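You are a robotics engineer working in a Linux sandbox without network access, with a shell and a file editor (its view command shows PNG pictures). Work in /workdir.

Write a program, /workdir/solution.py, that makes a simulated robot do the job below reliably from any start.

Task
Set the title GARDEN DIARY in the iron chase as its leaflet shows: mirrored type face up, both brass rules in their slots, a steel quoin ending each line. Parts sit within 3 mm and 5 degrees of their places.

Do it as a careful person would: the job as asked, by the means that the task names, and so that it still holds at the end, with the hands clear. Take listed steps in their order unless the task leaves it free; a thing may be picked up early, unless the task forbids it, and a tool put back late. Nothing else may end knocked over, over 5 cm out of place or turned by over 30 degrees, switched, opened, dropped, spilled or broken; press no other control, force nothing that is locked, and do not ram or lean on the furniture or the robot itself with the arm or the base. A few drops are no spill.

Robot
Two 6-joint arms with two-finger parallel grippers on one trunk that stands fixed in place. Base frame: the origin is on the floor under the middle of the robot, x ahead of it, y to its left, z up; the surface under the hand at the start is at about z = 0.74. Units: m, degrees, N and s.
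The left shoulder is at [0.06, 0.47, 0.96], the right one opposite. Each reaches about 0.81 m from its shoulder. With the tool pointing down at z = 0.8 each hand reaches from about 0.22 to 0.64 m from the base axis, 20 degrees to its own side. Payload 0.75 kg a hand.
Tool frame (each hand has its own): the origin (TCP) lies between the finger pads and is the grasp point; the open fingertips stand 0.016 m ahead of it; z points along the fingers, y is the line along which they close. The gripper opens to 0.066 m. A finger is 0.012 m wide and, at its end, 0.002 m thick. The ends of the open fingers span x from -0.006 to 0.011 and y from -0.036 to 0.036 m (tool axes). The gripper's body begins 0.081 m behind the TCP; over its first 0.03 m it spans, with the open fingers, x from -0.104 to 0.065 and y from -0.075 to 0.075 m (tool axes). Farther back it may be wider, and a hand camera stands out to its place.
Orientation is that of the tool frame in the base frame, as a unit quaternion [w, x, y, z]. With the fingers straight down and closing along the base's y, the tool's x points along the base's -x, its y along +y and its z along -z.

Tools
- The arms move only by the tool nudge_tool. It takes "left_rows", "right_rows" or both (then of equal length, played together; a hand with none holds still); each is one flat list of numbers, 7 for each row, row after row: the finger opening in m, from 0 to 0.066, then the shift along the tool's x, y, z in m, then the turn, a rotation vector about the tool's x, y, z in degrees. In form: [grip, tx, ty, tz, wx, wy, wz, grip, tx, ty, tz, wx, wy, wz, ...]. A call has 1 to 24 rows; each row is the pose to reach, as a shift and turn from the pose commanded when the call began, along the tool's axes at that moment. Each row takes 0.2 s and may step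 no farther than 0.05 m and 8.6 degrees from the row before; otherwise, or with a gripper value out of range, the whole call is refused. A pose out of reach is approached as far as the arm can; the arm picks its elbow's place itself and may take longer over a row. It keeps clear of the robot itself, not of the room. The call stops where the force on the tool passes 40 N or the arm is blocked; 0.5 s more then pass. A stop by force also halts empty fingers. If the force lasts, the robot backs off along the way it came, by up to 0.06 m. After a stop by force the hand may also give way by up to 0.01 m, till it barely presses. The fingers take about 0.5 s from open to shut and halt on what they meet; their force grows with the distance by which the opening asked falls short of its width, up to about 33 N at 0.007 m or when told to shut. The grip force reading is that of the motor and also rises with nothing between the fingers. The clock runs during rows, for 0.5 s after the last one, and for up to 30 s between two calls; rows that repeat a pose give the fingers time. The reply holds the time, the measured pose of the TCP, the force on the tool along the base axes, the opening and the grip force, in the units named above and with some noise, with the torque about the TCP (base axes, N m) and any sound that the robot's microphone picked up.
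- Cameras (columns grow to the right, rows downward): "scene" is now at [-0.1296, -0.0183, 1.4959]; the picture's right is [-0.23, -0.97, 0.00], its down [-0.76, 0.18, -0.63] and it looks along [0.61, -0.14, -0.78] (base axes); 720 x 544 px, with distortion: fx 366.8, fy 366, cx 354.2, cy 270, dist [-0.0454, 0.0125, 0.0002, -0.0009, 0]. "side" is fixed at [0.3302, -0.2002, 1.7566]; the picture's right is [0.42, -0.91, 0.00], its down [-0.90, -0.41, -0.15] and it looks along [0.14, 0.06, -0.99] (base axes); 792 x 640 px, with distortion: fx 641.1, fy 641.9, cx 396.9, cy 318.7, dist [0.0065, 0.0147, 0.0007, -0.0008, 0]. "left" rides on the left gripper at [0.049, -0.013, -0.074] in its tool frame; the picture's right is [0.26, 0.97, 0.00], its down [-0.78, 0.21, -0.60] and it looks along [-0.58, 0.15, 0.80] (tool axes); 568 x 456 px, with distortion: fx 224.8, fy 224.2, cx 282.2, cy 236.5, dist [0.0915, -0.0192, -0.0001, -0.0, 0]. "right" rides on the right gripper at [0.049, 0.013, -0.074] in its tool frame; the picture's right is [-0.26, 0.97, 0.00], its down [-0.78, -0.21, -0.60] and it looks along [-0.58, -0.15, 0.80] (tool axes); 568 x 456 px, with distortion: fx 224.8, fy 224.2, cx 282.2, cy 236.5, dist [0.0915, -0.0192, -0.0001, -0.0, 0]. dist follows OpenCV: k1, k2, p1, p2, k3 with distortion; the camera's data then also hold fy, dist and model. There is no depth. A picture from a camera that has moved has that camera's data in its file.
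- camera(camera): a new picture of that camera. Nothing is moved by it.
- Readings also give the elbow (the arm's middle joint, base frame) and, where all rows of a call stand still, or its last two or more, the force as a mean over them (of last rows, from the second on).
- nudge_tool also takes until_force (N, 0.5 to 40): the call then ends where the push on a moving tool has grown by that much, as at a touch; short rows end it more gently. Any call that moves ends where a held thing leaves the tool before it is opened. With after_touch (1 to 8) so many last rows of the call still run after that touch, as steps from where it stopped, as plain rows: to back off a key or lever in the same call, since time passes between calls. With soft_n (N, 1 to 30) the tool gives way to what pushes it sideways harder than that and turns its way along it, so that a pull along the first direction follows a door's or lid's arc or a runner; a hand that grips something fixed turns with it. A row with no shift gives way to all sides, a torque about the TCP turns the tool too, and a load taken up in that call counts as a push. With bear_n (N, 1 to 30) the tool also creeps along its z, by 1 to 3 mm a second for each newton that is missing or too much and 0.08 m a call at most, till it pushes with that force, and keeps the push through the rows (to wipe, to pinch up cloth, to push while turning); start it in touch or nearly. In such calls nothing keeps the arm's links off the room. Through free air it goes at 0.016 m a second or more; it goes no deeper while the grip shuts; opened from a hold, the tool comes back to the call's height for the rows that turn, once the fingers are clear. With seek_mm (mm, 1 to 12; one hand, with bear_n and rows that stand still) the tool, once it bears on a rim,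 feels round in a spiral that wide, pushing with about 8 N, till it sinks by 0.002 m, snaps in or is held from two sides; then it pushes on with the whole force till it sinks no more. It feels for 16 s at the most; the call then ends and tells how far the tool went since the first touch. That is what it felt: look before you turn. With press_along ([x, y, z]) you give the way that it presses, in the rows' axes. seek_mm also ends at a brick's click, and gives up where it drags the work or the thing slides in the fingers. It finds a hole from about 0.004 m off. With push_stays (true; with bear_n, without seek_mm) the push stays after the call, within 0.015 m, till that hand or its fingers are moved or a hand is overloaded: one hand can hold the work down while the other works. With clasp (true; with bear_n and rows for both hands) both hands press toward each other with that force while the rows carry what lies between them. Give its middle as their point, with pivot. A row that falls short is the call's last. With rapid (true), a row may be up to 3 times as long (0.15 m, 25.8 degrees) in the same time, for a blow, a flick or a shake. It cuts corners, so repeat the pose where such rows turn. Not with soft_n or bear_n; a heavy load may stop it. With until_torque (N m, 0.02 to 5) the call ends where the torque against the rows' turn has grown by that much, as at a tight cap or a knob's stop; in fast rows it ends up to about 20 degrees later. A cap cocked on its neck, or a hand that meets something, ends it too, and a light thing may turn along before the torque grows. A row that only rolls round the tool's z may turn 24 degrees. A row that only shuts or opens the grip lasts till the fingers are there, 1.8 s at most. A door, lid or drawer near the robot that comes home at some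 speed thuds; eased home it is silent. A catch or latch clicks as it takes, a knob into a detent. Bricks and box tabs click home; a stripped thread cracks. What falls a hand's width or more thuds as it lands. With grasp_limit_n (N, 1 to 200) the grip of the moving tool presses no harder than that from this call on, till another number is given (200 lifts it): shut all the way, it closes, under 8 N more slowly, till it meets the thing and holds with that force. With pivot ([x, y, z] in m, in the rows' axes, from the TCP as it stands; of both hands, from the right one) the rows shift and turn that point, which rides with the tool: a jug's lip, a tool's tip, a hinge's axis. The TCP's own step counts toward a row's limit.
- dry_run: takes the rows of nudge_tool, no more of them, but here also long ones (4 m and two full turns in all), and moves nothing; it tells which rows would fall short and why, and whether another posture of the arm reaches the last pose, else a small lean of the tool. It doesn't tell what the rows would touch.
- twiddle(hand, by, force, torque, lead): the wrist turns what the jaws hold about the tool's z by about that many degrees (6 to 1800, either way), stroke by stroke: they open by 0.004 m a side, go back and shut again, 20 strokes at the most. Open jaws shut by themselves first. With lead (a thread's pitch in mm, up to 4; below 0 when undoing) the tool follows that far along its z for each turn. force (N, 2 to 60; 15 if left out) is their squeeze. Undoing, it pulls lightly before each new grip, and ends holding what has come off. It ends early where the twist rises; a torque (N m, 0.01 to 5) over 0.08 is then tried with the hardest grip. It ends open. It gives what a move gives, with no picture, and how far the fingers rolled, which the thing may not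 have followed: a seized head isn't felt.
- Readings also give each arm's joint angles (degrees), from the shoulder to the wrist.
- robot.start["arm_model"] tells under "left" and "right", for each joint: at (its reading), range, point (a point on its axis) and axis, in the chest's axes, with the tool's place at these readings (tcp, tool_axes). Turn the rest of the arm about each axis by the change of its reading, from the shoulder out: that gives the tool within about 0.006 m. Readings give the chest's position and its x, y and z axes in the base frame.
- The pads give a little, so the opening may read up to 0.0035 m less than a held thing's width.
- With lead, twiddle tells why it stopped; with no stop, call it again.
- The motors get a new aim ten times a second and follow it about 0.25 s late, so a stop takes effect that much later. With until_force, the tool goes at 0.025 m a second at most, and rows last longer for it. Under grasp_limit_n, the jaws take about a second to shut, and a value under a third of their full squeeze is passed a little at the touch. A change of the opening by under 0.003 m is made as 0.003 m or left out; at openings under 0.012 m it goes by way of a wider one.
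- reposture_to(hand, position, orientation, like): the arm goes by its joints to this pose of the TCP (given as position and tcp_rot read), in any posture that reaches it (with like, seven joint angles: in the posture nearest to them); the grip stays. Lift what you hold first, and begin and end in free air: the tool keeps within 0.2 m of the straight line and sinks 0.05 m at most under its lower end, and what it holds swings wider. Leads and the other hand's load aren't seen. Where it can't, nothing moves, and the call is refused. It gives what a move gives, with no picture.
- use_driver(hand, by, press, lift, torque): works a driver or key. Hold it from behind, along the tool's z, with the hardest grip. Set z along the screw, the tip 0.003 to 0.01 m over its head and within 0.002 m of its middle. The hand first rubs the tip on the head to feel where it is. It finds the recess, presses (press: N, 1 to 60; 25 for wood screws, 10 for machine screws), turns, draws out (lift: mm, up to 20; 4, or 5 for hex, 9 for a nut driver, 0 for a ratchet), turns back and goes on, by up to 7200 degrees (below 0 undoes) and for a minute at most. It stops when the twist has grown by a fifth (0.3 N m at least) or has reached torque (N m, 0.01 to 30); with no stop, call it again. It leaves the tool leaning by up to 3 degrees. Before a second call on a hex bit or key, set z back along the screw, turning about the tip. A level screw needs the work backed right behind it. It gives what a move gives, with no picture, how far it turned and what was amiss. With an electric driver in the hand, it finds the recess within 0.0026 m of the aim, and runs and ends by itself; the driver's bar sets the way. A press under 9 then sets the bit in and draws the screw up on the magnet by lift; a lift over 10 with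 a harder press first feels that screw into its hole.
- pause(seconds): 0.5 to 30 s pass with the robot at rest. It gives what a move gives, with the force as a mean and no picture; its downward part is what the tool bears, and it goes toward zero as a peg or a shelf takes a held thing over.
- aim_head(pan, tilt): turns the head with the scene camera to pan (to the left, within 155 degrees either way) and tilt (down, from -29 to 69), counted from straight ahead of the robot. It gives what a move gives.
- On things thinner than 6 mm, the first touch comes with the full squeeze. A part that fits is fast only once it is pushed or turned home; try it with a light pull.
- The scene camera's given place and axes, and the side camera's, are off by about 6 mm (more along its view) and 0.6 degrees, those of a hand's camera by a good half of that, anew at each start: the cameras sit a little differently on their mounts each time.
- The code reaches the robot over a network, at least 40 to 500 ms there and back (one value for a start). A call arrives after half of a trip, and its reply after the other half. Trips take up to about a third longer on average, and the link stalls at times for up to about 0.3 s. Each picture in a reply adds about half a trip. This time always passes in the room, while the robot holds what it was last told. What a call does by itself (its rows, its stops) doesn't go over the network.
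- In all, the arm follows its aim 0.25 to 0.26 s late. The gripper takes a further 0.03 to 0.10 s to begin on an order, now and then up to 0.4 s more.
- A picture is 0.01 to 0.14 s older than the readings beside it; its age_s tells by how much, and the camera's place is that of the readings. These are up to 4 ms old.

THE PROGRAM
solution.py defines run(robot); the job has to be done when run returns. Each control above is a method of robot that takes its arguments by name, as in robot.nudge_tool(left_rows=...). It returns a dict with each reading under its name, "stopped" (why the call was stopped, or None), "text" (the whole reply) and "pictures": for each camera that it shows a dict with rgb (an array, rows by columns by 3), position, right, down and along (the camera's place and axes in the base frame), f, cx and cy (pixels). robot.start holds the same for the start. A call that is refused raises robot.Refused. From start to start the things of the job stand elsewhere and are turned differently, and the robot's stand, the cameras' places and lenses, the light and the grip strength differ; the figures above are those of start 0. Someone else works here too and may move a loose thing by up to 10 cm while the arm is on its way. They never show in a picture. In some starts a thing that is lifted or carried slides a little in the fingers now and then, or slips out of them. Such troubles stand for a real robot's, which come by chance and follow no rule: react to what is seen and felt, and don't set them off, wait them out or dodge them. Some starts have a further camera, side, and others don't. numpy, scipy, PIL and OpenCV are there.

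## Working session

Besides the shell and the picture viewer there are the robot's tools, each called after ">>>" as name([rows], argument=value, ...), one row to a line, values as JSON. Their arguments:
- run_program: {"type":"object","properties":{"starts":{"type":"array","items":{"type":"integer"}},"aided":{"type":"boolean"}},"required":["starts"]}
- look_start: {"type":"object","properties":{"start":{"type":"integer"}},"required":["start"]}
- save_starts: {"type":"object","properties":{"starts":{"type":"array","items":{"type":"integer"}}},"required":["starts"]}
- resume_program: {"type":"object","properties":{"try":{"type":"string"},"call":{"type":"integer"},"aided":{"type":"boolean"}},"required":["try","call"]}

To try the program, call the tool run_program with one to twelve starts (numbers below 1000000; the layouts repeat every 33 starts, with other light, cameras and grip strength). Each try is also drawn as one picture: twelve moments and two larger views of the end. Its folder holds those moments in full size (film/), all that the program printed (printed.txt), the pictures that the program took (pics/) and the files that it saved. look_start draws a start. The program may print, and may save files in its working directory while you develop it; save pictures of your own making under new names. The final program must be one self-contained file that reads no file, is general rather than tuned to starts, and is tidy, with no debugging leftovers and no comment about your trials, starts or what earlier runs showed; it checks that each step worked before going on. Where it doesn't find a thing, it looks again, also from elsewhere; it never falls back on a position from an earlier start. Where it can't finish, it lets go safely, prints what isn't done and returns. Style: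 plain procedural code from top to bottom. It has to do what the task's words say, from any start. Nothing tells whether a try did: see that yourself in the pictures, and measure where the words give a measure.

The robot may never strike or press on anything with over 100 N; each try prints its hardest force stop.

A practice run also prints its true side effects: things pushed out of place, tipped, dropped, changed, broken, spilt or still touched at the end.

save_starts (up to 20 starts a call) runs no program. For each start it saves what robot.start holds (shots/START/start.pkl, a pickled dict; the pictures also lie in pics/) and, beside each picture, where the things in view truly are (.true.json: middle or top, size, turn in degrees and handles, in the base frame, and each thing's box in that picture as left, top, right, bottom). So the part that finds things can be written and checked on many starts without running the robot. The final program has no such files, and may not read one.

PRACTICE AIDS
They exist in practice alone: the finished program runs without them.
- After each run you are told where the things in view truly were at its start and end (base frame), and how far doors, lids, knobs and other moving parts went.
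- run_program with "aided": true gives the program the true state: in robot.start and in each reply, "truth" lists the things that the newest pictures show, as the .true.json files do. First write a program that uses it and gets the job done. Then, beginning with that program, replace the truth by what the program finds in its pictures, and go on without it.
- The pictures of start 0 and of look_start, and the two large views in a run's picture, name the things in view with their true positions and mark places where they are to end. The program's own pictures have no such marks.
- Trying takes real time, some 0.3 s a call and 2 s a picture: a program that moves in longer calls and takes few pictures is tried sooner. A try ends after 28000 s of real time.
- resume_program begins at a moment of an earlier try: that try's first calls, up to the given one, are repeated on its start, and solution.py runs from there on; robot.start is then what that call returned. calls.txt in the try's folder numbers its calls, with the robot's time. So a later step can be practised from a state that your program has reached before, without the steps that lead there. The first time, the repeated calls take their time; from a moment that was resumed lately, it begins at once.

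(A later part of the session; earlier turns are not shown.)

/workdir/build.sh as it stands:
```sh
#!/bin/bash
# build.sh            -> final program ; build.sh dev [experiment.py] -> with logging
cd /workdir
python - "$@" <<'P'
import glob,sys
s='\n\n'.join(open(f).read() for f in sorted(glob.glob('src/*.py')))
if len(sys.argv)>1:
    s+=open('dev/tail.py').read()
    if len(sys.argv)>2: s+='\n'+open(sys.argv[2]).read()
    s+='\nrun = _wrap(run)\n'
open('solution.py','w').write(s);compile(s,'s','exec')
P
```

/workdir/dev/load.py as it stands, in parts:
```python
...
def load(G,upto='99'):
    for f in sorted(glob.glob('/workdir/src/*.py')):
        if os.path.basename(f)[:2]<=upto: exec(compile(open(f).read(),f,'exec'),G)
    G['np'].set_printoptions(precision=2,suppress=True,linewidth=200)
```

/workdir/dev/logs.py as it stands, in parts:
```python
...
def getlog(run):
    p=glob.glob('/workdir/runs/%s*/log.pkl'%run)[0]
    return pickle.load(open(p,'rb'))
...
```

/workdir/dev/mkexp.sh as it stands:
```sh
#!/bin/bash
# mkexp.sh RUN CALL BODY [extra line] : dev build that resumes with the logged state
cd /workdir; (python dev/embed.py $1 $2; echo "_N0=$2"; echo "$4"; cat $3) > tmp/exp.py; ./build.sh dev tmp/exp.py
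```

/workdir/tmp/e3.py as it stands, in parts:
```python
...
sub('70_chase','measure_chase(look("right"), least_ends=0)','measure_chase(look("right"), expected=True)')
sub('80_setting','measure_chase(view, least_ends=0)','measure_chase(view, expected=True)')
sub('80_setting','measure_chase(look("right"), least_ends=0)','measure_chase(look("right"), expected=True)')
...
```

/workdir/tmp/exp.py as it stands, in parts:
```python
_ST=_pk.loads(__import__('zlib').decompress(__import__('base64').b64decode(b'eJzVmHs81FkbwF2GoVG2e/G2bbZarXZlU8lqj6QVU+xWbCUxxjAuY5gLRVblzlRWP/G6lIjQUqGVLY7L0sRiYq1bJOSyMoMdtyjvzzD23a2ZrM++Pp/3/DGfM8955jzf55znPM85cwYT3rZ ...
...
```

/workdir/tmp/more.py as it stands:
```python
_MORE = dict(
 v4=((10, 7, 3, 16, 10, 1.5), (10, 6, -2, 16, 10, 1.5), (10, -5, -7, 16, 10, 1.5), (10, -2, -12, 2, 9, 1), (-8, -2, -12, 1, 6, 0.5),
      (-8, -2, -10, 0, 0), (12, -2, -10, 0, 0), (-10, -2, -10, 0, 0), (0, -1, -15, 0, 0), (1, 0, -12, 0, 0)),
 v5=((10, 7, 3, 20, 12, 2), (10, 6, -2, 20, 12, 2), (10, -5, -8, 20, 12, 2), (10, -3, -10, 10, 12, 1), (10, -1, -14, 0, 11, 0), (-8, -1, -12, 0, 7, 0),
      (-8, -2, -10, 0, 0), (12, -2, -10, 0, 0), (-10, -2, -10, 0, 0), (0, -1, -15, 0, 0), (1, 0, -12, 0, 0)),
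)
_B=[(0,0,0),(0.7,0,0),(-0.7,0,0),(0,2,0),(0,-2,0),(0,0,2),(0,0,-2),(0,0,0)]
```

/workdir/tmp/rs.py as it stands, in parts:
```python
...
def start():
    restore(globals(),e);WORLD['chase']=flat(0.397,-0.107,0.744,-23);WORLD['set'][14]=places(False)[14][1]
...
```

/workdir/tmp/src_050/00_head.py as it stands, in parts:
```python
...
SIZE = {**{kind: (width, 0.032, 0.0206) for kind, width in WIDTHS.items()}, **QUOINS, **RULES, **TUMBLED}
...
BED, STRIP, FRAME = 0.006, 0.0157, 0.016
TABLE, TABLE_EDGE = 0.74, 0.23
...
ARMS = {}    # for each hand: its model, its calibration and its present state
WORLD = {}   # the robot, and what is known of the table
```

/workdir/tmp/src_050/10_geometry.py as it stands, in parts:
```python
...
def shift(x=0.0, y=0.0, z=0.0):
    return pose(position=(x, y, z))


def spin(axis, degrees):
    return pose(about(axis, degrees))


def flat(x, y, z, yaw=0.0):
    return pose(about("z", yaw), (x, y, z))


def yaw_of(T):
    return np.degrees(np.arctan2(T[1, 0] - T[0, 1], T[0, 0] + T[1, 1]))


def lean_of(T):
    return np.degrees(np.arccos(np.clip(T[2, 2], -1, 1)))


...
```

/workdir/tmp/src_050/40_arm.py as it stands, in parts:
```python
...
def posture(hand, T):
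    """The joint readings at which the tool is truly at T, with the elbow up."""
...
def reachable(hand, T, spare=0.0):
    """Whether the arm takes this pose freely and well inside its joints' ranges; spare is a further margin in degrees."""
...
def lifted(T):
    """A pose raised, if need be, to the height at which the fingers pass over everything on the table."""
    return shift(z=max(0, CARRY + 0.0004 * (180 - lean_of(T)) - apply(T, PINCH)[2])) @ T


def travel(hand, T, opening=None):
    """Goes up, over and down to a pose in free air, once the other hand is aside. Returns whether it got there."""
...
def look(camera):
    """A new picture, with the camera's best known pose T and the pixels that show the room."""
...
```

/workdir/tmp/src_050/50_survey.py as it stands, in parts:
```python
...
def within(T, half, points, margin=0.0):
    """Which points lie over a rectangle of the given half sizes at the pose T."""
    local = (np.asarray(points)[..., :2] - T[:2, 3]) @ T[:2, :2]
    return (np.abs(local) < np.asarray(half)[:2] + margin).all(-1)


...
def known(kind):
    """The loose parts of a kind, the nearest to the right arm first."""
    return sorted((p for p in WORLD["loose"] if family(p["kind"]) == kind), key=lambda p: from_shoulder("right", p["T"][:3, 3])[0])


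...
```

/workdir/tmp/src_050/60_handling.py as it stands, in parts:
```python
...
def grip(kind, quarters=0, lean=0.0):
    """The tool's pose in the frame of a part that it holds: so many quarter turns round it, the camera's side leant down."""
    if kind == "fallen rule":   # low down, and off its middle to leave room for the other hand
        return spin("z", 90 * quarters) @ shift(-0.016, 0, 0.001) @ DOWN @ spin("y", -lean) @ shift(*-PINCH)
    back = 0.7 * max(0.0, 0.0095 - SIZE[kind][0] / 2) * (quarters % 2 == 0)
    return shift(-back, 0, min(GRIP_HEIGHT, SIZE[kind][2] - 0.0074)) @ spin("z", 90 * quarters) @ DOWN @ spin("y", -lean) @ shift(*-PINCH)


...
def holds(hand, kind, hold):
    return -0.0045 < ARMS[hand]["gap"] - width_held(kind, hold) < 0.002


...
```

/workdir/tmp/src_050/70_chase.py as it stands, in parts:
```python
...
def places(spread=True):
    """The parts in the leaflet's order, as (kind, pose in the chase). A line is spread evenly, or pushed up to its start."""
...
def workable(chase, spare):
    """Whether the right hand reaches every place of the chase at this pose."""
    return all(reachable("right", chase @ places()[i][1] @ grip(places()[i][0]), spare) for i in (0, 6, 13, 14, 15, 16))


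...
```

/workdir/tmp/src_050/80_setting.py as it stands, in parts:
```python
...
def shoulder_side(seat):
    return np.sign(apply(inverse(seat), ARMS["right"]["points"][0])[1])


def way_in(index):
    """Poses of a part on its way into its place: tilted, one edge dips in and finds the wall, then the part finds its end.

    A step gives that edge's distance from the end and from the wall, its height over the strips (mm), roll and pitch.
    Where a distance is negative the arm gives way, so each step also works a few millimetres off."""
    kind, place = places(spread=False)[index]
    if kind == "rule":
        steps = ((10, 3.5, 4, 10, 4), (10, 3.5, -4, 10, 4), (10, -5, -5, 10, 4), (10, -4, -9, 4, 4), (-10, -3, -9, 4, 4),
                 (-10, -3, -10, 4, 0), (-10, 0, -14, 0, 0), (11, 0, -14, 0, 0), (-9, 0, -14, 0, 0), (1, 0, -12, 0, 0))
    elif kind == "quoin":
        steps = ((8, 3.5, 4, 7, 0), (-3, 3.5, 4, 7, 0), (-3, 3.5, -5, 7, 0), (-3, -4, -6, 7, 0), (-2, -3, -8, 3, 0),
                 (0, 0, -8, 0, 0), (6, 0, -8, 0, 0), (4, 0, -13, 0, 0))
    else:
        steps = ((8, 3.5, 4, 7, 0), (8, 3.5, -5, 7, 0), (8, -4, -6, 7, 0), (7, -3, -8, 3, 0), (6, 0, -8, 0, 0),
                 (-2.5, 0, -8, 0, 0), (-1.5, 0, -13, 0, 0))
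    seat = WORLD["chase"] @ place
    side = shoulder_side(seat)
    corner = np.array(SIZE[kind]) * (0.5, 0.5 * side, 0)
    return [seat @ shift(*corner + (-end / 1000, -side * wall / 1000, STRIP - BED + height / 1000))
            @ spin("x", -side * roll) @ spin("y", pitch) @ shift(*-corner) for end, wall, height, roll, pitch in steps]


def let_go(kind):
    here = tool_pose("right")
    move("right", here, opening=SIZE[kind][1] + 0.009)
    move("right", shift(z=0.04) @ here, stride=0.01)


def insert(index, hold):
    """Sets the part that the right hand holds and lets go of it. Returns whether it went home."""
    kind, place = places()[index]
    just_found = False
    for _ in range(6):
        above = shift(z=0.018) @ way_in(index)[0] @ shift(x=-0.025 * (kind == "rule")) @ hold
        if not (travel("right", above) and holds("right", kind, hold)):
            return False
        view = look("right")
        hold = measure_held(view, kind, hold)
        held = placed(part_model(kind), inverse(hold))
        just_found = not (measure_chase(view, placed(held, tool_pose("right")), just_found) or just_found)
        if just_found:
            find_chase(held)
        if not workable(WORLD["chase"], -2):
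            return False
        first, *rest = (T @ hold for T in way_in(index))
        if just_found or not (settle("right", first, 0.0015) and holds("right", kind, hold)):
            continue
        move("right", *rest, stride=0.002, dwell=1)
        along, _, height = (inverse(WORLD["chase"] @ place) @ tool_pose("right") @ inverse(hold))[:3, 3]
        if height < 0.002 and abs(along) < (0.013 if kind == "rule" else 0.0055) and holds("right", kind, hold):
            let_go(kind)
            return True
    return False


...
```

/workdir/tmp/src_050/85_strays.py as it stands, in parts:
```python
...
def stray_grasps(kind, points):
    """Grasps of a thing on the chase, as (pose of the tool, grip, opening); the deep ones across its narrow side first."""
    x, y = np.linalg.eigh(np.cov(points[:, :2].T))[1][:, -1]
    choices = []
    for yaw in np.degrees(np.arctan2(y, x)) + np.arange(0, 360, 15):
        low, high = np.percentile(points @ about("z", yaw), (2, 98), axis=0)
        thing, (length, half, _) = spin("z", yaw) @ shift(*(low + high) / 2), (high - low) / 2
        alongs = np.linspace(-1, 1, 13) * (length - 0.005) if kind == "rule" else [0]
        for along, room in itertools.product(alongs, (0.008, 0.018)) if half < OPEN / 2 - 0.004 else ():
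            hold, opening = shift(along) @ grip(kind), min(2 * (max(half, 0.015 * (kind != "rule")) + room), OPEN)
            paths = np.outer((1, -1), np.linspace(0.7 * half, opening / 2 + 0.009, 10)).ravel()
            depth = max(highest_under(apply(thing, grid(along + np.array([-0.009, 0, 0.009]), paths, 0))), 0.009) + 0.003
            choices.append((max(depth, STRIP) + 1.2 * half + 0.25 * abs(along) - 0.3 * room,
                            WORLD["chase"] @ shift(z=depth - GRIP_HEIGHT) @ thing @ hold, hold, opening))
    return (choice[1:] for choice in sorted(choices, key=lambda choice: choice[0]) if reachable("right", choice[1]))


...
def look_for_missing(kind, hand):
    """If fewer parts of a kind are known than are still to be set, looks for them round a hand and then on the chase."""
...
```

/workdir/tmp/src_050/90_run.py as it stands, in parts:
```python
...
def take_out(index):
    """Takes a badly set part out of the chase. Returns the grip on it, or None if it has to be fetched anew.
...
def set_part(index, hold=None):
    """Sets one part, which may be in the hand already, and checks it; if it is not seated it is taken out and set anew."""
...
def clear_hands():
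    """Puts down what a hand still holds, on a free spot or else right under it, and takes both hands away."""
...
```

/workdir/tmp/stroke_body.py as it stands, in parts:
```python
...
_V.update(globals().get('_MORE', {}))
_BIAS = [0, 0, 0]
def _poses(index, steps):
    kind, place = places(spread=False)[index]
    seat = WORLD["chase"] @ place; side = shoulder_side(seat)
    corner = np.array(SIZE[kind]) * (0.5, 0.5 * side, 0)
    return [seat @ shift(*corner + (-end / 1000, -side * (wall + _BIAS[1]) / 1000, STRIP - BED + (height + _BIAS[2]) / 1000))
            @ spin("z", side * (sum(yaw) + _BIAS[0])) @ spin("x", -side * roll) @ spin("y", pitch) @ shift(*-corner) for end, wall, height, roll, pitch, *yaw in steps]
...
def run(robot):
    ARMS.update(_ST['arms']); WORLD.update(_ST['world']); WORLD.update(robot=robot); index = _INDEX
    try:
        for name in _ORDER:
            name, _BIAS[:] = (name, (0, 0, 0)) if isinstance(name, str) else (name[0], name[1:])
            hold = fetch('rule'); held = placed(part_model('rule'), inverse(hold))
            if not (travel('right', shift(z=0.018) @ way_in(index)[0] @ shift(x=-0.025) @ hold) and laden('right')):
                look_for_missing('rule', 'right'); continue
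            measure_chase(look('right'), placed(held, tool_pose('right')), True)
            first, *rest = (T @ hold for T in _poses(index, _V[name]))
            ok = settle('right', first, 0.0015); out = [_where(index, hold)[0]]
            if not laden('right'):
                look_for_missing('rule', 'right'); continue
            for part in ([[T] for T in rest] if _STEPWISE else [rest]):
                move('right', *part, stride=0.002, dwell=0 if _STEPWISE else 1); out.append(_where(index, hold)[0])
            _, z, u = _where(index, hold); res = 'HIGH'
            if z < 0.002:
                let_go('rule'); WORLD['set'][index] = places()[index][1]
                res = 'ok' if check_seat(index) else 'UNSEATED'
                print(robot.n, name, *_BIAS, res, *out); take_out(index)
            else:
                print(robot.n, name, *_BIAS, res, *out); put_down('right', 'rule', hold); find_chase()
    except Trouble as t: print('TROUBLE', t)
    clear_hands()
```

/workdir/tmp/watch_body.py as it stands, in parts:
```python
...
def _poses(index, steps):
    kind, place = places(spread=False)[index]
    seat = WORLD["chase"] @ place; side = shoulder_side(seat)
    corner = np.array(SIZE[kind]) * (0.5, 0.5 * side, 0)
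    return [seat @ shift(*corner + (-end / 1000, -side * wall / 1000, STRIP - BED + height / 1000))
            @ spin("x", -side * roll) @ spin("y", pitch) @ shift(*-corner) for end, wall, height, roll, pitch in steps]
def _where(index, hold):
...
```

```bash
cd /workdir && python - <<'E'
import sys;sys.path.insert(0,'dev');from edit import *
sub('85_strays','''    """Grasps of a thing on the chase, as (pose of the tool, grip, opening); the deep ones across its narrow side first."""
    x, y = np.linalg.eigh(np.cov(points[:, :2].T))[1][:, -1]
    choices = []
''','''    """Grasps of a thing on the chase, as (pose of the tool, grip, opening); the deep ones across its narrow side first.

    A rule that shows along an empty slot has dropped into it, and is gripped as if it were set."""
    x, y = np.linalg.eigh(np.cov(points[:, :2].T))[1][:, -1]
    slots = [place for index, (other, place) in enumerate(places()) if kind == other == "rule" and index not in WORLD["set"]]
    choices = [(0, WORLD["chase"] @ slot @ grip(kind), grip(kind), SIZE[kind][1] + 0.011)
               for slot in slots if within(slot, (0.085, 0.012), points).mean() > 0.9]
''')
s=open('tmp/stroke_body.py').read()
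s=s.replace("    try:\n        for name in _ORDER","    try:\n        if globals().get('_LOST'): look_for_missing('rule', 'right'); print('found', robot.n, len(known('rule')))\n        for name in _ORDER")
open('tmp/stroke_body.py','w').write(s)
E
cat dev/embed.py
dev/mkexp.sh 056_start441 471 tmp/stroke_body.py "$(cat tmp/more.py; echo '_LOST=1; _INDEX=14; _STEPWISE=False; _ORDER=[(v,*b) for b in _B for v in ("v4","v5","old")][4:]')"
```

```text
# usage: embed.py RUN [index|end] -> prints python code that restores ARMS/WORLD state
import sys,pickle,base64,zlib;sys.path.insert(0,'/workdir/dev');from logs import *
L=getlog(sys.argv[1]);w=sys.argv[2] if len(sys.argv)>2 else 'end'
if w=='end': st=L['end']
else: st=[e for e in L['log'] if 'arms' in e and e['n']<=int(w)][-1]
print("_ST=_pk.loads(__import__('zlib').decompress(__import__('base64').b64decode(%r)))"%base64.b64encode(zlib.compress(pickle.dumps(dict(arms=st['arms'],world=st['world'])))))
```

>>> resume_program(try="056_start441", call=471)

```text
start 441: the program ran to its end; ended at 3025 s after 850 calls; force stops 0; side effects: none; picture: runs/057_start441/film.png
truly, at the start (base frame, m): iron chase middle [0.579, -0.147, 0.748], turned 160.0 degrees; letter g type middle [0.516, 0.113, 0.756], turned -109.0 degrees; letter a type middle [0.534, -0.342, 0.756], turned -101.0 degrees; letter r type middle [0.569, 0.045, 0.756], turned -111.0 degrees; letter d type middle [0.597, -0.401, 0.756], turned -89.0 degrees; letter e type middle [0.463, 0.182, 0.756], turned -100.0 degrees; letter n type middle [0.462, -0.39, 0.756], turned -96.0 degrees; leaf ornament middle [0.457, -0.444, 0.756], turned -101.0 degrees; letter d type middle [0.437, 0.077, 0.756], turned -104.0 degrees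; letter i type middle [0.602, -0.347, 0.756], turned -90.0 degrees; letter a type middle [0.529, 0.166, 0.756], turned -102.0 degrees; letter r type middle [0.525, -0.449, 0.756], turned -96.0 degrees; letter y type middle [0.45, 0.13, 0.756], turned -104.0 degrees; leaf ornament middle [0.53, -0.395, 0.756], turned -96.0 degrees; brass rule middle [0.543, -0.501, 0.756], turned -5.0 degrees; steel quoin middle [0.503, 0.061, 0.755], turned -108.0 degrees
truly, at the end (base frame, m): iron chase middle [0.431, -0.176, 0.748], turned 156.0 degrees; letter g type middle [0.356, -0.172, 0.758], turned 156.0 degrees; letter a type middle [0.379, -0.182, 0.758], turned 156.0 degrees; letter r type middle [0.45, -0.154, 0.758], turned 156.0 degrees; letter d type middle [0.42, -0.201, 0.758], turned 156.0 degrees; letter e type middle [0.44, -0.21, 0.758], turned 156.0 degrees; letter n type middle [0.46, -0.219, 0.758], turned 156.0 degrees; leaf ornament middle [0.375, -0.121, 0.758], turned 156.0 degrees; letter d type middle [0.393, -0.129, 0.758], turned 156.0 degrees; letter i type middle [0.41, -0.136, 0.758], turned 156.0 degrees; letter a type middle [0.428, -0.144, 0.758], turned 156.0 degrees; letter r type middle [0.401, -0.192, 0.758], turned 156.0 degrees; letter y type middle [0.469, -0.163, 0.758], turned 156.0 degrees; leaf ornament middle [0.487, -0.171, 0.758], turned 156.0 degrees; brass rule middle [0.405, -0.232, 0.758], turned 156.0 degrees; steel quoin middle [0.503, 0.061, 0.755], turned -108.0 degrees
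found 566 1
587 v5 0.7 0 0 ok -10,-6.9,12.6|p11.3 -0,0.1,-1.0|p-0.2
614 old 0.7 0 0 ok -11,-4.3,14.1|p4.0 -1,0.9,-1.9|p0.2
635 v4 -0.7 0 0 HIGH -9,-6.4,12.4|p9.8 -4,-2.8,5.9|p0.1
659 v5 -0.7 0 0 ok -9,-6.9,11.7|p11.4 -1,-0.7,-0.6|p0.3
682 old -0.7 0 0 HIGH -13,-3.0,13.0|p4.2 -0,-5.7,8.0|p0.6
706 v4 0 2 0 ok -10,-9.4,12.3|p9.8 -1,0.1,-0.8|p-0.1
732 v5 0 2 0 ok -10,-9.5,12.2|p11.6 -1,0.2,-0.5|p-0.2
STOPPED 737 stopped in row 11 (right hand): the held thing left the tool; the commanded pose is now the measured one
842 old 0 2 0 ok -10,-6.0,13.7|p3.8 -2,-1.5,-2.5|p0.2
861 v4 0 -2 0 HIGH -10,-4.5,11.8|p9.6 -2,0.6,2.2|p0.2
882 v5 0 -2 0 HIGH -10,-5.6,12.8|p11.5 -2,0.6,2.9|p0.2
902 old 0 -2 0 HIGH -10,-0.3,12.4|p4.0 -1,-3.5,6.5|p0.5
920 v4 0 0 2 HIGH -9,-7.3,14.5|p9.8 -2,0.1,5.1|p-0.3
945 v5 0 0 2 ok -13,-6.0,14.2|p11.7 -1,-0.6,1.1|p0.2
970 old 0 0 2 ok -11,-3.4,15.0|p4.1 -1,-0.2,-0.5|p0.2
990 v4 0 0 -2 HIGH -11,-7.0,10.1|p9.8 -5,-3.8,5.6|p0.3
1015 v5 0 0 -2 ok -10,-7.6,10.6|p11.5 -1,-0.1,-0.9|p0.1
1036 old 0 0 -2 HIGH -10,-3.3,11.1|p4.1 -1,-6.2,6.3|p0.7
1060 v4 0 0 0 ok -10,-7.9,12.9|p9.6 -2,-1.0,1.3|p0.0
STOPPED 1065 stopped in row 4 (right hand): the held thing left the tool; the commanded pose is now the measured one
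1169 v5 0 0 0 ok -10,-8.0,12.8|p11.6 -1,-0.2,0.1|p0.1
STOPPED 1174 stopped in row 10 (right hand): the held thing left the tool; the commanded pose is now the measured one
1308 old 0 0 0 ok -9,-4.2,14.2|p3.9 -1,0.2,-2.3|p0.3
calls 1321 pics 212 real 1345 cpu 215
```

```bash
cd /workdir
cat > tmp/more.py <<'E'
_MORE = dict(
 v6=((10, 7, 3, 20, 12, 2), (10, 6, -2, 20, 12, 2), (10, -5, -8, 20, 12, 2), (10, -3, -10, 10, 12, 1), (10, -1, -14, 0, 11, 0), (-8, -1, -12, 0, 7, 0),
      (-8, -2, -10, 0, 0), (12, -2, -10, 0, 0), (-10, -2, -10, 0, 0), (-8, 0, -15, 0, 0), (9, 0, -15, 0, 0), (-7, 0, -15, 0, 0), (1, 0, -12, 0, 0)),
)
_B=[(0,0,0),(0.7,0,0),(-0.7,0,0),(0,2,0),(0,-2,0),(0,0,2),(0,0,-2),(0,0,0)]
E
export OPENBLAS_NUM_THREADS=1; python - <<'E'
import sys;sys.path.insert(0,'/workdir/dev');from logs import *
for r in ('048_start432','048_start414','051_start440','045_start403','045_start410','045_start406'):
    print(r,[(e['a'][0],e['n']) for e in getlog(r)['log'] if e['k']=='in' and e['name']=='set_part' and e['a'][0] in (13,14)])
E
dev/mkexp.sh 048_start432 351 tmp/stroke_body.py "$(cat tmp/more.py; echo '_INDEX=13; _STEPWISE=False; _ORDER=[("v6",*b) for b in _B]')"
```

```text
048_start432 [(13, 351), (14, 369)]
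048_start414 [(13, 331), (14, 427)]
051_start440 [(13, 350), (14, 379)]
045_start403 [(13, 347), (14, 364)]
045_start410 [(13, 345), (14, 362)]
045_start406 [(13, 328), (14, 356)]
```

>>> resume_program(try="048_start432", call=351)

```text
start 432: the program ran to its end; ended at 1244 s after 204 calls; force stops 0; side effects: none; picture: runs/058_start432/film.png
truly, at the start (base frame, m): iron chase middle [0.652, -0.099, 0.748], turned -7.0 degrees; letter g type middle [0.494, 0.134, 0.756], turned -94.0 degrees; letter a type middle [0.573, -0.295, 0.756], turned -120.0 degrees; letter r type middle [0.563, 0.08, 0.756], turned -96.0 degrees; letter d type middle [0.613, -0.372, 0.756], turned -109.0 degrees; letter e type middle [0.426, 0.187, 0.756], turned -86.0 degrees; letter n type middle [0.489, -0.316, 0.756], turned -115.0 degrees; leaf ornament middle [0.467, -0.366, 0.756], turned -121.0 degrees; letter d type middle [0.427, 0.079, 0.756], turned -90.0 degrees; letter i type middle [0.635, -0.323, 0.756], turned -110.0 degrees; letter a type middle [0.494, 0.188, 0.756], turned -88.0 degrees; letter r type middle [0.529, -0.394, 0.756], turned -116.0 degrees; letter y type middle [0.426, 0.133, 0.756], turned -89.0 degrees; leaf ornament middle [0.551, -0.344, 0.756], turned -116.0 degrees; brass rule middle [0.529, -0.448, 0.756], turned -24.0 degrees; steel quoin middle [0.495, 0.08, 0.755], turned -93.0 degrees
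truly, at the end (base frame, m): iron chase middle [0.438, -0.134, 0.748], turned -9.0 degrees; letter g type middle [0.511, -0.119, 0.758], turned -9.0 degrees; letter a type middle [0.486, -0.114, 0.758], turned -9.0 degrees; letter r type middle [0.425, -0.16, 0.758], turned -9.0 degrees; letter d type middle [0.441, -0.107, 0.758], turned -9.0 degrees; letter e type middle [0.42, -0.104, 0.758], turned -9.0 degrees; letter n type middle [0.399, -0.1, 0.758], turned -9.0 degrees; leaf ornament middle [0.506, -0.173, 0.758], turned -9.0 degrees; letter d type middle [0.486, -0.17, 0.758], turned -9.0 degrees; letter i type middle [0.468, -0.167, 0.758], turned -9.0 degrees; letter a type middle [0.448, -0.164, 0.758], turned -9.0 degrees; letter r type middle [0.462, -0.111, 0.758], turned -9.0 degrees; letter y type middle [0.405, -0.156, 0.758], turned -9.0 degrees; leaf ornament middle [0.385, -0.153, 0.758], turned -9.0 degrees; brass rule middle [0.344, -0.282, 0.752], turned 0.0 degrees; steel quoin middle [0.495, 0.08, 0.755], turned -93.0 degrees
371 v6 0 0 0 ok -10,-7.3,13.2|p11.6 -0,0.1,-2.2|p0.1
397 v6 0.7 0 0 ok -11,-7.6,12.3|p11.6 0,0.9,-2.5|p0.0
425 v6 -0.7 0 0 ok -11,-6.7,12.6|p11.7 1,-0.2,-2.8|p-0.1
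452 v6 0 2 0 ok -10,-8.0,12.4|p11.6 0,-0.5,-2.7|p0.2
479 v6 0 -2 0 ok -11,-5.0,12.5|p11.5 -0,0.8,-2.5|p0.2
506 v6 0 0 2 ok -9,-7.2,16.1|p11.2 -0,0.7,-2.2|p0.2
STOPPED 520 stopped in row 4 (right hand): the held thing left the tool; the commanded pose is now the measured one
545 v6 0 0 0 ok -9,-7.2,14.0|p11.5 0,-0.0,-1.9|p0.1
calls 555 pics 31 real 452 cpu 21
```

```bash
cd /workdir && python - <<'E'
import sys;sys.path.insert(0,'dev');from edit import *
sub('80_setting','''    Where a distance is negative the arm gives way, so each step also works a few millimetres off."""''',
'''    Where a distance is negative the arm gives way, so each step also works a few millimetres off.
    A rule pivots between the fingertips, so it comes in steeply, its end first at the wall, and is rubbed home to and fro."""''')
sub('80_setting','''        steps = ((10, 3.5, 4, 10, 4), (10, 3.5, -4, 10, 4), (10, -5, -5, 10, 4), (10, -4, -9, 4, 4), (-10, -3, -9, 4, 4),
                 (-10, -3, -10, 4, 0), (-10, 0, -14, 0, 0), (11, 0, -14, 0, 0), (-9, 0, -14, 0, 0), (1, 0, -12, 0, 0))
''','''        steps = ((10, 7, 3, 20, 12), (10, 6, -2, 20, 12), (10, -5, -8, 20, 12), (10, -3, -10, 10, 12), (10, -1, -14, 0, 11),
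                 (-8, -1, -12, 0, 7), (-8, -2, -10, 0, 0), (12, -2, -10, 0, 0), (-10, -2, -10, 0, 0),
                 (-8, 0, -15, 0, 0), (9, 0, -15, 0, 0), (-7, 0, -15, 0, 0), (1, 0, -12, 0, 0))
''')
sub('80_setting','''            @ spin("x", -side * roll) @ spin("y", pitch) @ shift(*-corner) for end, wall, height, roll, pitch in steps]''',
'''            @ spin("z", 0.1 * side * roll * (kind == "rule")) @ spin("x", -side * roll) @ spin("y", pitch) @ shift(*-corner)
            for end, wall, height, roll, pitch in steps]''')
E
sed -i 's/len(e\[.targets.\])==9/len(e["targets"]) in (9,12)/' tmp/ri.py tmp/ri2.py
cat > tmp/both_body.py <<'E'
def run(robot):
    ARMS.update(_ST['arms']); WORLD.update(_ST['world']); WORLD.update(robot=robot)
    try:
        for index in (13, 14):
            for n in range(_TIMES):
                set_part(index)
                if n < _TIMES - 1: take_out(index)
    except Trouble as t: print('TROUBLE', t)
    clear_hands()
E
cat > tmp/w3.py <<'E'
# are the poses of the new rule stroke reachable at the chase poses of earlier runs?
import sys;sys.path.insert(0,'/workdir/dev');from load import *;load(globals(),'99');from logs import *
st=getlog('051_start441')['end'];ARMS.update(st['arms']);WORLD.update(st['world']);WORLD['wall']=-0.6
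rng=np.random.default_rng(0);n=0;bad=[];worst=np.zeros((0,7))
while n<300:
    C=flat(rng.uniform(.33,.52),rng.uniform(-.26,-.04),TABLE,rng.uniform(-180,180))
    if not workable(C,0): continue
    n+=1;WORLD['chase']=C
    for i in (13,14):
        W=way_in(i);Ts=[shift(z=.018)@W[0]@shift(x=-.025)@grip('rule'),lifted(shift(z=.018)@W[0]@shift(x=-.025)@grip('rule'))]+[T@grip('rule') for T in W[:7]]
        q=np.degrees([posture('right',T) for T in Ts]);r=[reachable('right',T,-2.5) for T in Ts]
        if not all(r): bad.append((i,round(C[0,3],2),round(C[1,3],2),round(yaw_of(C)),''.join('01'[x] for x in r),q[r.index(False)].round().tolist(),q[-1].round().tolist()))
print(len(bad),'of',2*n)
for b in bad[:14]: print(b)
E
export OPENBLAS_NUM_THREADS=1; python tmp/w3.py
```

```text
128 of 600
(13, np.float64(0.45), np.float64(-0.2), -165, '111110111', [21.0, 29.0, 106.0, 20.0, 33.0, 180.0], [26.0, 35.0, 97.0, 4.0, 49.0, -163.0])
(14, np.float64(0.45), np.float64(-0.2), -165, '110001111', [33.0, 32.0, 100.0, 31.0, 34.0, -177.0], [40.0, 41.0, 84.0, 4.0, 56.0, -149.0])
(13, np.float64(0.33), np.float64(-0.08), 149, '110001111', [59.0, 20.0, 123.0, -32.0, 22.0, -52.0], [54.0, 30.0, 106.0, 4.0, 45.0, -88.0])
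(13, np.float64(0.39), np.float64(-0.17), -170, '101111111', [25.0, 20.0, 114.0, 34.0, 33.0, 176.0], [34.0, 29.0, 108.0, 4.0, 44.0, -150.0])
(13, np.float64(0.45), np.float64(-0.18), 179, '110001111', [23.0, 25.0, 114.0, 35.0, 26.0, -176.0], [30.0, 34.0, 98.0, 4.0, 48.0, -143.0])
(14, np.float64(0.4), np.float64(-0.13), -64, '111001111', [44.0, 20.0, 124.0, 21.0, 14.0, 98.0], [45.0, 30.0, 105.0, 4.0, 45.0, 114.0])
(13, np.float64(0.35), np.float64(-0.08), 103, '110001111', [69.0, 31.0, 102.0, -27.0, 51.0, -8.0], [59.0, 35.0, 96.0, 4.0, 50.0, -39.0])
(13, np.float64(0.38), np.float64(-0.07), -159, '000011111', [36.0, 31.0, 97.0, 30.0, 39.0, -178.0], [44.0, 39.0, 89.0, 4.0, 53.0, -151.0])
(14, np.float64(0.48), np.float64(-0.21), -161, '000011111', [29.0, 36.0, 87.0, 29.0, 45.0, -180.0], [37.0, 44.0, 79.0, 4.0, 58.0, -156.0])
(13, np.float64(0.35), np.float64(-0.12), 154, '110001111', [50.0, 17.0, 129.0, -26.0, 15.0, -70.0], [48.0, 27.0, 111.0, 4.0, 42.0, -100.0])
(13, np.float64(0.36), np.float64(-0.05), 140, '110001111', [61.0, 26.0, 111.0, -29.0, 30.0, -47.0], [55.0, 37.0, 94.0, 4.0, 51.0, -79.0])
(13, np.float64(0.43), np.float64(-0.16), 155, '111001111', [34.0, 21.0, 122.0, 3.0, 14.0, -114.0], [36.0, 32.0, 103.0, 4.0, 46.0, -114.0])
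(13, np.float64(0.34), np.float64(-0.07), -156, '001111111', [38.0, 27.0, 103.0, 32.0, 37.0, 179.0], [46.0, 35.0, 96.0, 4.0, 49.0, -152.0])
(13, np.float64(0.4), np.float64(-0.17), 168, '110001111', [32.0, 18.0, 127.0, 27.0, 15.0, -151.0], [37.0, 28.0, 110.0, 4.0, 43.0, -125.0])
```

```bash
cd /workdir && cat > tmp/w3.py <<'E'
import sys;sys.path.insert(0,'/workdir/dev');from load import *;load(globals(),'99');from logs import *
import pickle,collections
st=getlog('051_start441')['end'];ARMS.update(st['arms']);WORLD.update(st['world']);WORLD['wall']=-0.6
print(pickle.load(open(glob.glob('/workdir/shots/*/start.pkl')[0],'rb'))['arm_model']['right']['range'])
NEW=((10, 7, 3, 20, 12), (10, -5, -8, 20, 12), (10, -3, -10, 10, 12), (10, -1, -14, 0, 11),(-8, -2, -10, 0, 0))
OLD=((10, 3.5, 4, 10, 4), (10, -5, -5, 10, 4), (10, -4, -9, 4, 4),(-10, 0, -14, 0, 0))
def way(index,steps,s,e,kr,kp):
    seat=WORLD['chase']@places()[index][1];side=shoulder_side(seat)*s;corner=np.array(SIZE['rule'])*(0.5*e,0.5*side,0)
    return [seat@shift(*corner+(-e*end/1000,-side*wall/1000,STRIP-BED+h/1000))@spin('z',0.1*side*e*roll*kr)@spin('x',-side*roll*kr)@spin('y',e*pitch*kp)@shift(*-corner) for end,wall,h,roll,pitch in steps]
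def ok(W):
    a=shift(z=.018)@W[0]@shift(x=-.025)@grip('rule')
    return all(reachable('right',T,-2) for T in [a,lifted(a)]+[T@grip('rule') for T in W])
Cs=[]
for f in ('046','047','050'):
    for l in open('/workdir/tmp/end%s.txt'%f):
        v=np.array(l.split(),float);Cs.append((int(v[0]),flat(v[1]/1000,v[2]/1000,TABLE,v[3])))
for n,C in Cs:
    WORLD['chase']=C;o=[]
    for i in (13,14):
        o.append('old%d '%ok(way(i,OLD,1,1,1,1))+' '.join(''.join('01'[ok(way(i,NEW,s,e,kr,kp))] for kr,kp in ((1,1),(.8,.8),(.6,.7))) for s,e in ((1,1),(1,-1),(-1,1),(-1,-1))))
    if '0' in ''.join(x[:8] for x in o): print(n,'%4.0f'%yaw_of(C),(C[:2,3]*1000).round(),' | '.join(o))
E
export OPENBLAS_NUM_THREADS=1; python tmp/w3.py
```

```text
[[-175.0, 175.0], [-104.0, 70.0], [0.0, 0.0], [2.0, 178.0], [-175.0, 175.0], [-105.0, 126.0], [-175.0, 175.0]]
412 -165 [ 456. -160.] old1 100 001 111 111 | old1 111 111 111 001
415  -93 [ 435. -164.] old1 111 111 111 001 | old1 011 011 111 111
417  -97 [ 437. -186.] old1 111 111 111 011 | old1 011 011 111 111
419 -173 [ 441. -184.] old1 001 011 111 111 | old1 111 111 111 011
420  -99 [ 440. -187.] old1 111 111 111 011 | old1 011 011 111 111
431  -97 [ 413. -157.] old1 111 111 111 011 | old1 011 001 111 111
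434  -96 [ 429. -183.] old1 111 111 111 011 | old1 011 011 111 111
435  -97 [ 410. -138.] old1 111 111 111 001 | old1 001 001 111 111
436 -100 [ 352. -109.] old1 011 111 111 111 | old0 000 000 111 111
437 -179 [ 399. -153.] old1 011 111 111 111 | old1 111 111 111 011
438  -99 [ 437. -174.] old1 111 111 111 001 | old1 011 011 111 111
439  -86 [ 368. -113.] old1 111 111 111 011 | old1 011 011 111 111
440 -169 [ 386. -102.] old1 011 111 111 111 | old1 111 111 111 001
441  156 [ 430. -175.] old1 011 111 111 111 | old1 111 111 111 001
443 -179 [ 441. -185.] old1 011 011 111 111 | old1 111 111 111 011
444  -96 [ 425. -179.] old1 111 111 111 011 | old1 011 011 111 111
445 -165 [ 457. -159.] old1 100 001 111 111 | old1 111 111 111 001
```

```bash
cd /workdir; python - <<'E'
s=open('/workdir/tmp/stroke_body.py').read()
s=s.replace("side = shoulder_side(seat)\n    corner","side = shoulder_side(seat) * _BIAS[3]\n    corner").replace("_BIAS = [0, 0, 0]","_BIAS = [0, 0, 0, 1]")
open('/workdir/tmp/stroke_body.py','w').write(s)
E
cat >> tmp/more.py <<'E'
_MORE['v6s']=tuple((e,w,h,r*.6,p*.6,*[y*.6 for y in yy]) for e,w,h,r,p,*yy in _MORE['v6'])
_MORE['far']=_MORE['v6'][:4]+tuple((e,0,h,r,p) for e,w,h,r,p,*yy in _MORE['v6'][4:])
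E
dev/mkexp.sh 051_start441 355 tmp/stroke_body.py "$(cat tmp/more.py; echo '_INDEX=14; _STEPWISE=False; _ORDER=[x for b in _B for x in (("far",*b,-1),("v6s",*b,1))]')"
```

```text
(no output)
```

>>> resume_program(try="051_start441", call=355)

```text
start 441: the program ran to its end; ended at 1828 s after 451 calls; force stops 0; side effects: none; picture: runs/059_start441/film.png
truly, at the start (base frame, m): iron chase middle [0.579, -0.147, 0.748], turned 160.0 degrees; letter g type middle [0.516, 0.113, 0.756], turned -109.0 degrees; letter a type middle [0.534, -0.342, 0.756], turned -101.0 degrees; letter r type middle [0.569, 0.045, 0.756], turned -111.0 degrees; letter d type middle [0.597, -0.401, 0.756], turned -89.0 degrees; letter e type middle [0.463, 0.182, 0.756], turned -100.0 degrees; letter n type middle [0.462, -0.39, 0.756], turned -96.0 degrees; leaf ornament middle [0.457, -0.444, 0.756], turned -101.0 degrees; letter d type middle [0.437, 0.077, 0.756], turned -104.0 degrees; letter i type middle [0.602, -0.347, 0.756], turned -90.0 degrees; letter a type middle [0.529, 0.166, 0.756], turned -102.0 degrees; letter r type middle [0.525, -0.449, 0.756], turned -96.0 degrees; letter y type middle [0.45, 0.13, 0.756], turned -104.0 degrees; leaf ornament middle [0.53, -0.395, 0.756], turned -96.0 degrees; brass rule middle [0.543, -0.501, 0.756], turned -5.0 degrees; steel quoin middle [0.503, 0.061, 0.755], turned -108.0 degrees
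truly, at the end (base frame, m): iron chase middle [0.43, -0.175, 0.748], turned 156.0 degrees; letter g type middle [0.355, -0.172, 0.758], turned 156.0 degrees; letter a type middle [0.378, -0.182, 0.758], turned 156.0 degrees; letter r type middle [0.448, -0.153, 0.758], turned 156.0 degrees; letter d type middle [0.42, -0.2, 0.758], turned 156.0 degrees; letter e type middle [0.439, -0.209, 0.758], turned 156.0 degrees; letter n type middle [0.46, -0.218, 0.758], turned 156.0 degrees; leaf ornament middle [0.373, -0.12, 0.758], turned 156.0 degrees; letter d type middle [0.391, -0.128, 0.758], turned 156.0 degrees; letter i type middle [0.408, -0.136, 0.758], turned 156.0 degrees; letter a type middle [0.426, -0.144, 0.758], turned 156.0 degrees; letter r type middle [0.4, -0.192, 0.758], turned 156.0 degrees; letter y type middle [0.467, -0.162, 0.758], turned 156.0 degrees; leaf ornament middle [0.485, -0.17, 0.758], turned 156.0 degrees; brass rule middle [0.405, -0.232, 0.758], turned 156.0 degrees; steel quoin middle [0.503, 0.061, 0.755], turned -108.0 degrees
385 far 0 0 0 -1 HIGH -10,7.0,14.8|p11.5 -1,-4.6,6.9|p0.2
STOPPED 397 stopped in row 10 (right hand): the held thing left the tool; the commanded pose is now the measured one
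450 far 0.7 0 0 -1 ok -11,7.1,17.0|p11.3 -0,-0.2,-1.8|p0.3
479 v6s 0.7 0 0 1 ok -11,-6.5,11.9|p7.0 -0,0.5,-1.1|p-0.1
508 far -0.7 0 0 -1 ok -9,7.2,16.1|p11.5 -1,0.1,-1.5|p0.1
534 v6s -0.7 0 0 1 HIGH -9,-8.3,13.7|p7.3 -2,-6.3,8.2|p0.6
559 far 0 2 0 -1 ok -10,9.2,14.9|p11.6 0,0.4,-2.2|p0.2
585 v6s 0 2 0 1 ok -11,-8.6,12.3|p7.3 -0,-0.5,-1.5|p-0.3
608 far 0 -2 0 -1 HIGH -9,3.8,15.3|p11.4 -3,-5.1,7.3|p0.4
630 v6s 0 -2 0 1 ok -9,-5.4,12.3|p7.1 -1,-0.2,-0.0|p0.2
657 far 0 0 2 -1 ok -9,6.2,16.7|p11.6 0,0.0,-0.8|p-0.1
684 v6s 0 0 2 1 ok -10,-6.5,14.4|p7.0 -1,-0.4,-1.0|p-0.0
712 far 0 0 -2 -1 ok -9,6.6,13.2|p11.6 -0,-0.1,-2.1|p0.2
740 v6s 0 0 -2 1 ok -9,-7.1,10.9|p7.1 0,-1.2,-2.5|p-0.0
766 far 0 0 0 -1 ok -10,7.0,14.0|p11.6 -1,0.4,-0.8|p0.0
795 v6s 0 0 0 1 ok -11,-8.1,12.8|p7.1 1,-0.3,-2.2|p0.1
calls 806 pics 66 real 920 cpu 40
```

```bash
cd /workdir && python - <<'E'
import sys;sys.path.insert(0,'dev');from edit import *
s=open('src/80_setting.py').read()
a=s.index('def way_in(index):');b=s.index('def let_go(kind):')
s=s[:a]+'''def way_in(index):
    """Poses of a part on its way into its place, from where the hand takes its last look.

    Tilted, one edge dips in and finds the wall, then the part finds its end. A step gives that edge's distance from
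    the end and from the wall, its height over the strips (mm), roll and pitch. Where a distance is negative the arm
    gives way, so each step also works a few millimetres off. A rule pivots between the fingertips, so it comes in
    as steeply as the wrist allows, turned so that its end is first at the wall, and is rubbed home to and fro."""
    kind, place = places(spread=False)[index]
    rule = kind == "rule"
    if rule:
        steps = ((10, 7, 3, 20, 12), (10, 6, -2, 20, 12), (10, -5, -8, 20, 12), (10, -3, -10, 10, 12), (10, -1, -14, 0, 11),
                 (-8, -1, -12, 0, 7), (-8, -2, -10, 0, 0), (12, -2, -10, 0, 0), (-10, -2, -10, 0, 0),
                 (-8, 0, -15, 0, 0), (9, 0, -15, 0, 0), (-7, 0, -15, 0, 0), (1, 0, -12, 0, 0))
    elif kind == "quoin":
        steps = ((8, 3.5, 4, 7, 0), (-3, 3.5, 4, 7, 0), (-3, 3.5, -5, 7, 0), (-3, -4, -6, 7, 0), (-2, -3, -8, 3, 0),
                 (0, 0, -8, 0, 0), (6, 0, -8, 0, 0), (4, 0, -13, 0, 0))
    else:
        steps = ((8, 3.5, 4, 7, 0), (8, 3.5, -5, 7, 0), (8, -4, -6, 7, 0), (7, -3, -8, 3, 0), (6, 0, -8, 0, 0),
                 (-2.5, 0, -8, 0, 0), (-1.5, 0, -13, 0, 0))
    seat = WORLD["chase"] @ place
    side = shoulder_side(seat)
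    corner = np.array(SIZE[kind]) * (0.5, 0.5 * side, 0)
    for share in (1, 0.8, 0.65, 0.5):
        way = [seat @ shift(*corner + (-end / 1000, -side * wall / 1000, STRIP - BED + height / 1000))
               @ spin("z", 0.1 * rule * side * share * roll) @ spin("x", -side * share * roll) @ spin("y", share * pitch)
               @ shift(*-corner) for end, wall, height, roll, pitch in steps]
        way.insert(0, shift(z=0.018) @ way[0] @ shift(x=-0.025 * rule))
        if not rule or all(reachable("right", T, -2) for T in (lifted(way[0] @ grip(kind)), *way @ grip(kind))):
            break
    return way


'''+s[b:]
open('src/80_setting.py','w').write(s)
sub('80_setting','''        above = shift(z=0.018) @ way_in(index)[0] @ shift(x=-0.025 * (kind == "rule")) @ hold
        if not (travel("right", above) and holds("right", kind, hold)):''','''        if not (travel("right", way_in(index)[0] @ hold) and holds("right", kind, hold)):''')
sub('80_setting','''first, *rest = (T @ hold for T in way_in(index))''','''first, *rest = (T @ hold for T in way_in(index)[1:])''')
E
grep -n "way_in" src/*.py; cat > tmp/w4.py <<'E'
import sys;sys.path.insert(0,'/workdir/dev');from load import *;load(globals(),'99');from logs import *
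import collections,time
st=getlog('051_start441')['end'];ARMS.update(st['arms']);WORLD.update(st['world']);WORLD['wall']=-0.6
rng=np.random.default_rng(0);n=0;c=collections.Counter();t=time.time();worst=[]
while n<150:
    C=flat(rng.uniform(.33,.52),rng.uniform(-.26,-.04),TABLE,rng.choice([0,90,180,-90])+rng.uniform(-27,27))
    if not workable(C,1): continue
    n+=1;WORLD['chase']=C
    for i in (13,14):
        W=way_in(i);c[round(lean_of(W[1]))]+=1
        q=np.degrees([posture('right',T@grip('rule')) for T in W])
        worst.append((np.abs(np.diff(q[1:],axis=0)).max(),np.abs(q[:,5]).max(),q[:,4].min(),q[:,1].max(),yaw_of(C)))
w=np.array(worst);print(c,(time.time()-t)/300);print(w.max(0),w.min(0));print(w[w[:,1]>174].round(),w[w[:,0]>60].round())
E
export OPENBLAS_NUM_THREADS=1; python tmp/w4.py
```

```text
src/80_setting.py:20:def way_in(index):
src/80_setting.py:63:        if not (travel("right", way_in(index)[0] @ hold) and holds("right", kind, hold)):
src/80_setting.py:73:        first, *rest = (T @ hold for T in way_in(index)[1:])
Counter({23: 237, 19: 30, 15: 23, 12: 10}) 0.03583829879760742
[357.5  179.97  62.35  67.56 178.71] [   7.46    7.84   15.08   20.32 -178.63]
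[[  10.  180.   40.   35. -157.]
 [  15.  175.   32.   36. -100.]
 [ 345.  179.   28.   24. -113.]
 [ 338.  174.   29.   32. -117.]
 [   9.  179.   43.   39. -167.]
 [ 340.  175.   36.   43. -168.]
 [  20.  174.   27.   36. -110.]
 [ 358.  180.   34.   29. -168.]] [[ 345.  179.   28.   24. -113.]
 [ 338.  174.   29.   32. -117.]
 [ 324.  170.   22.   27. -168.]
 [ 329.  171.   25.   31. -172.]
 [ 331.  173.   27.   36. -107.]
 [ 340.  175.   36.   43. -168.]
 [ 332.  172.   28.   34. -161.]
 [ 358.  180.   34.   29. -168.]]
```

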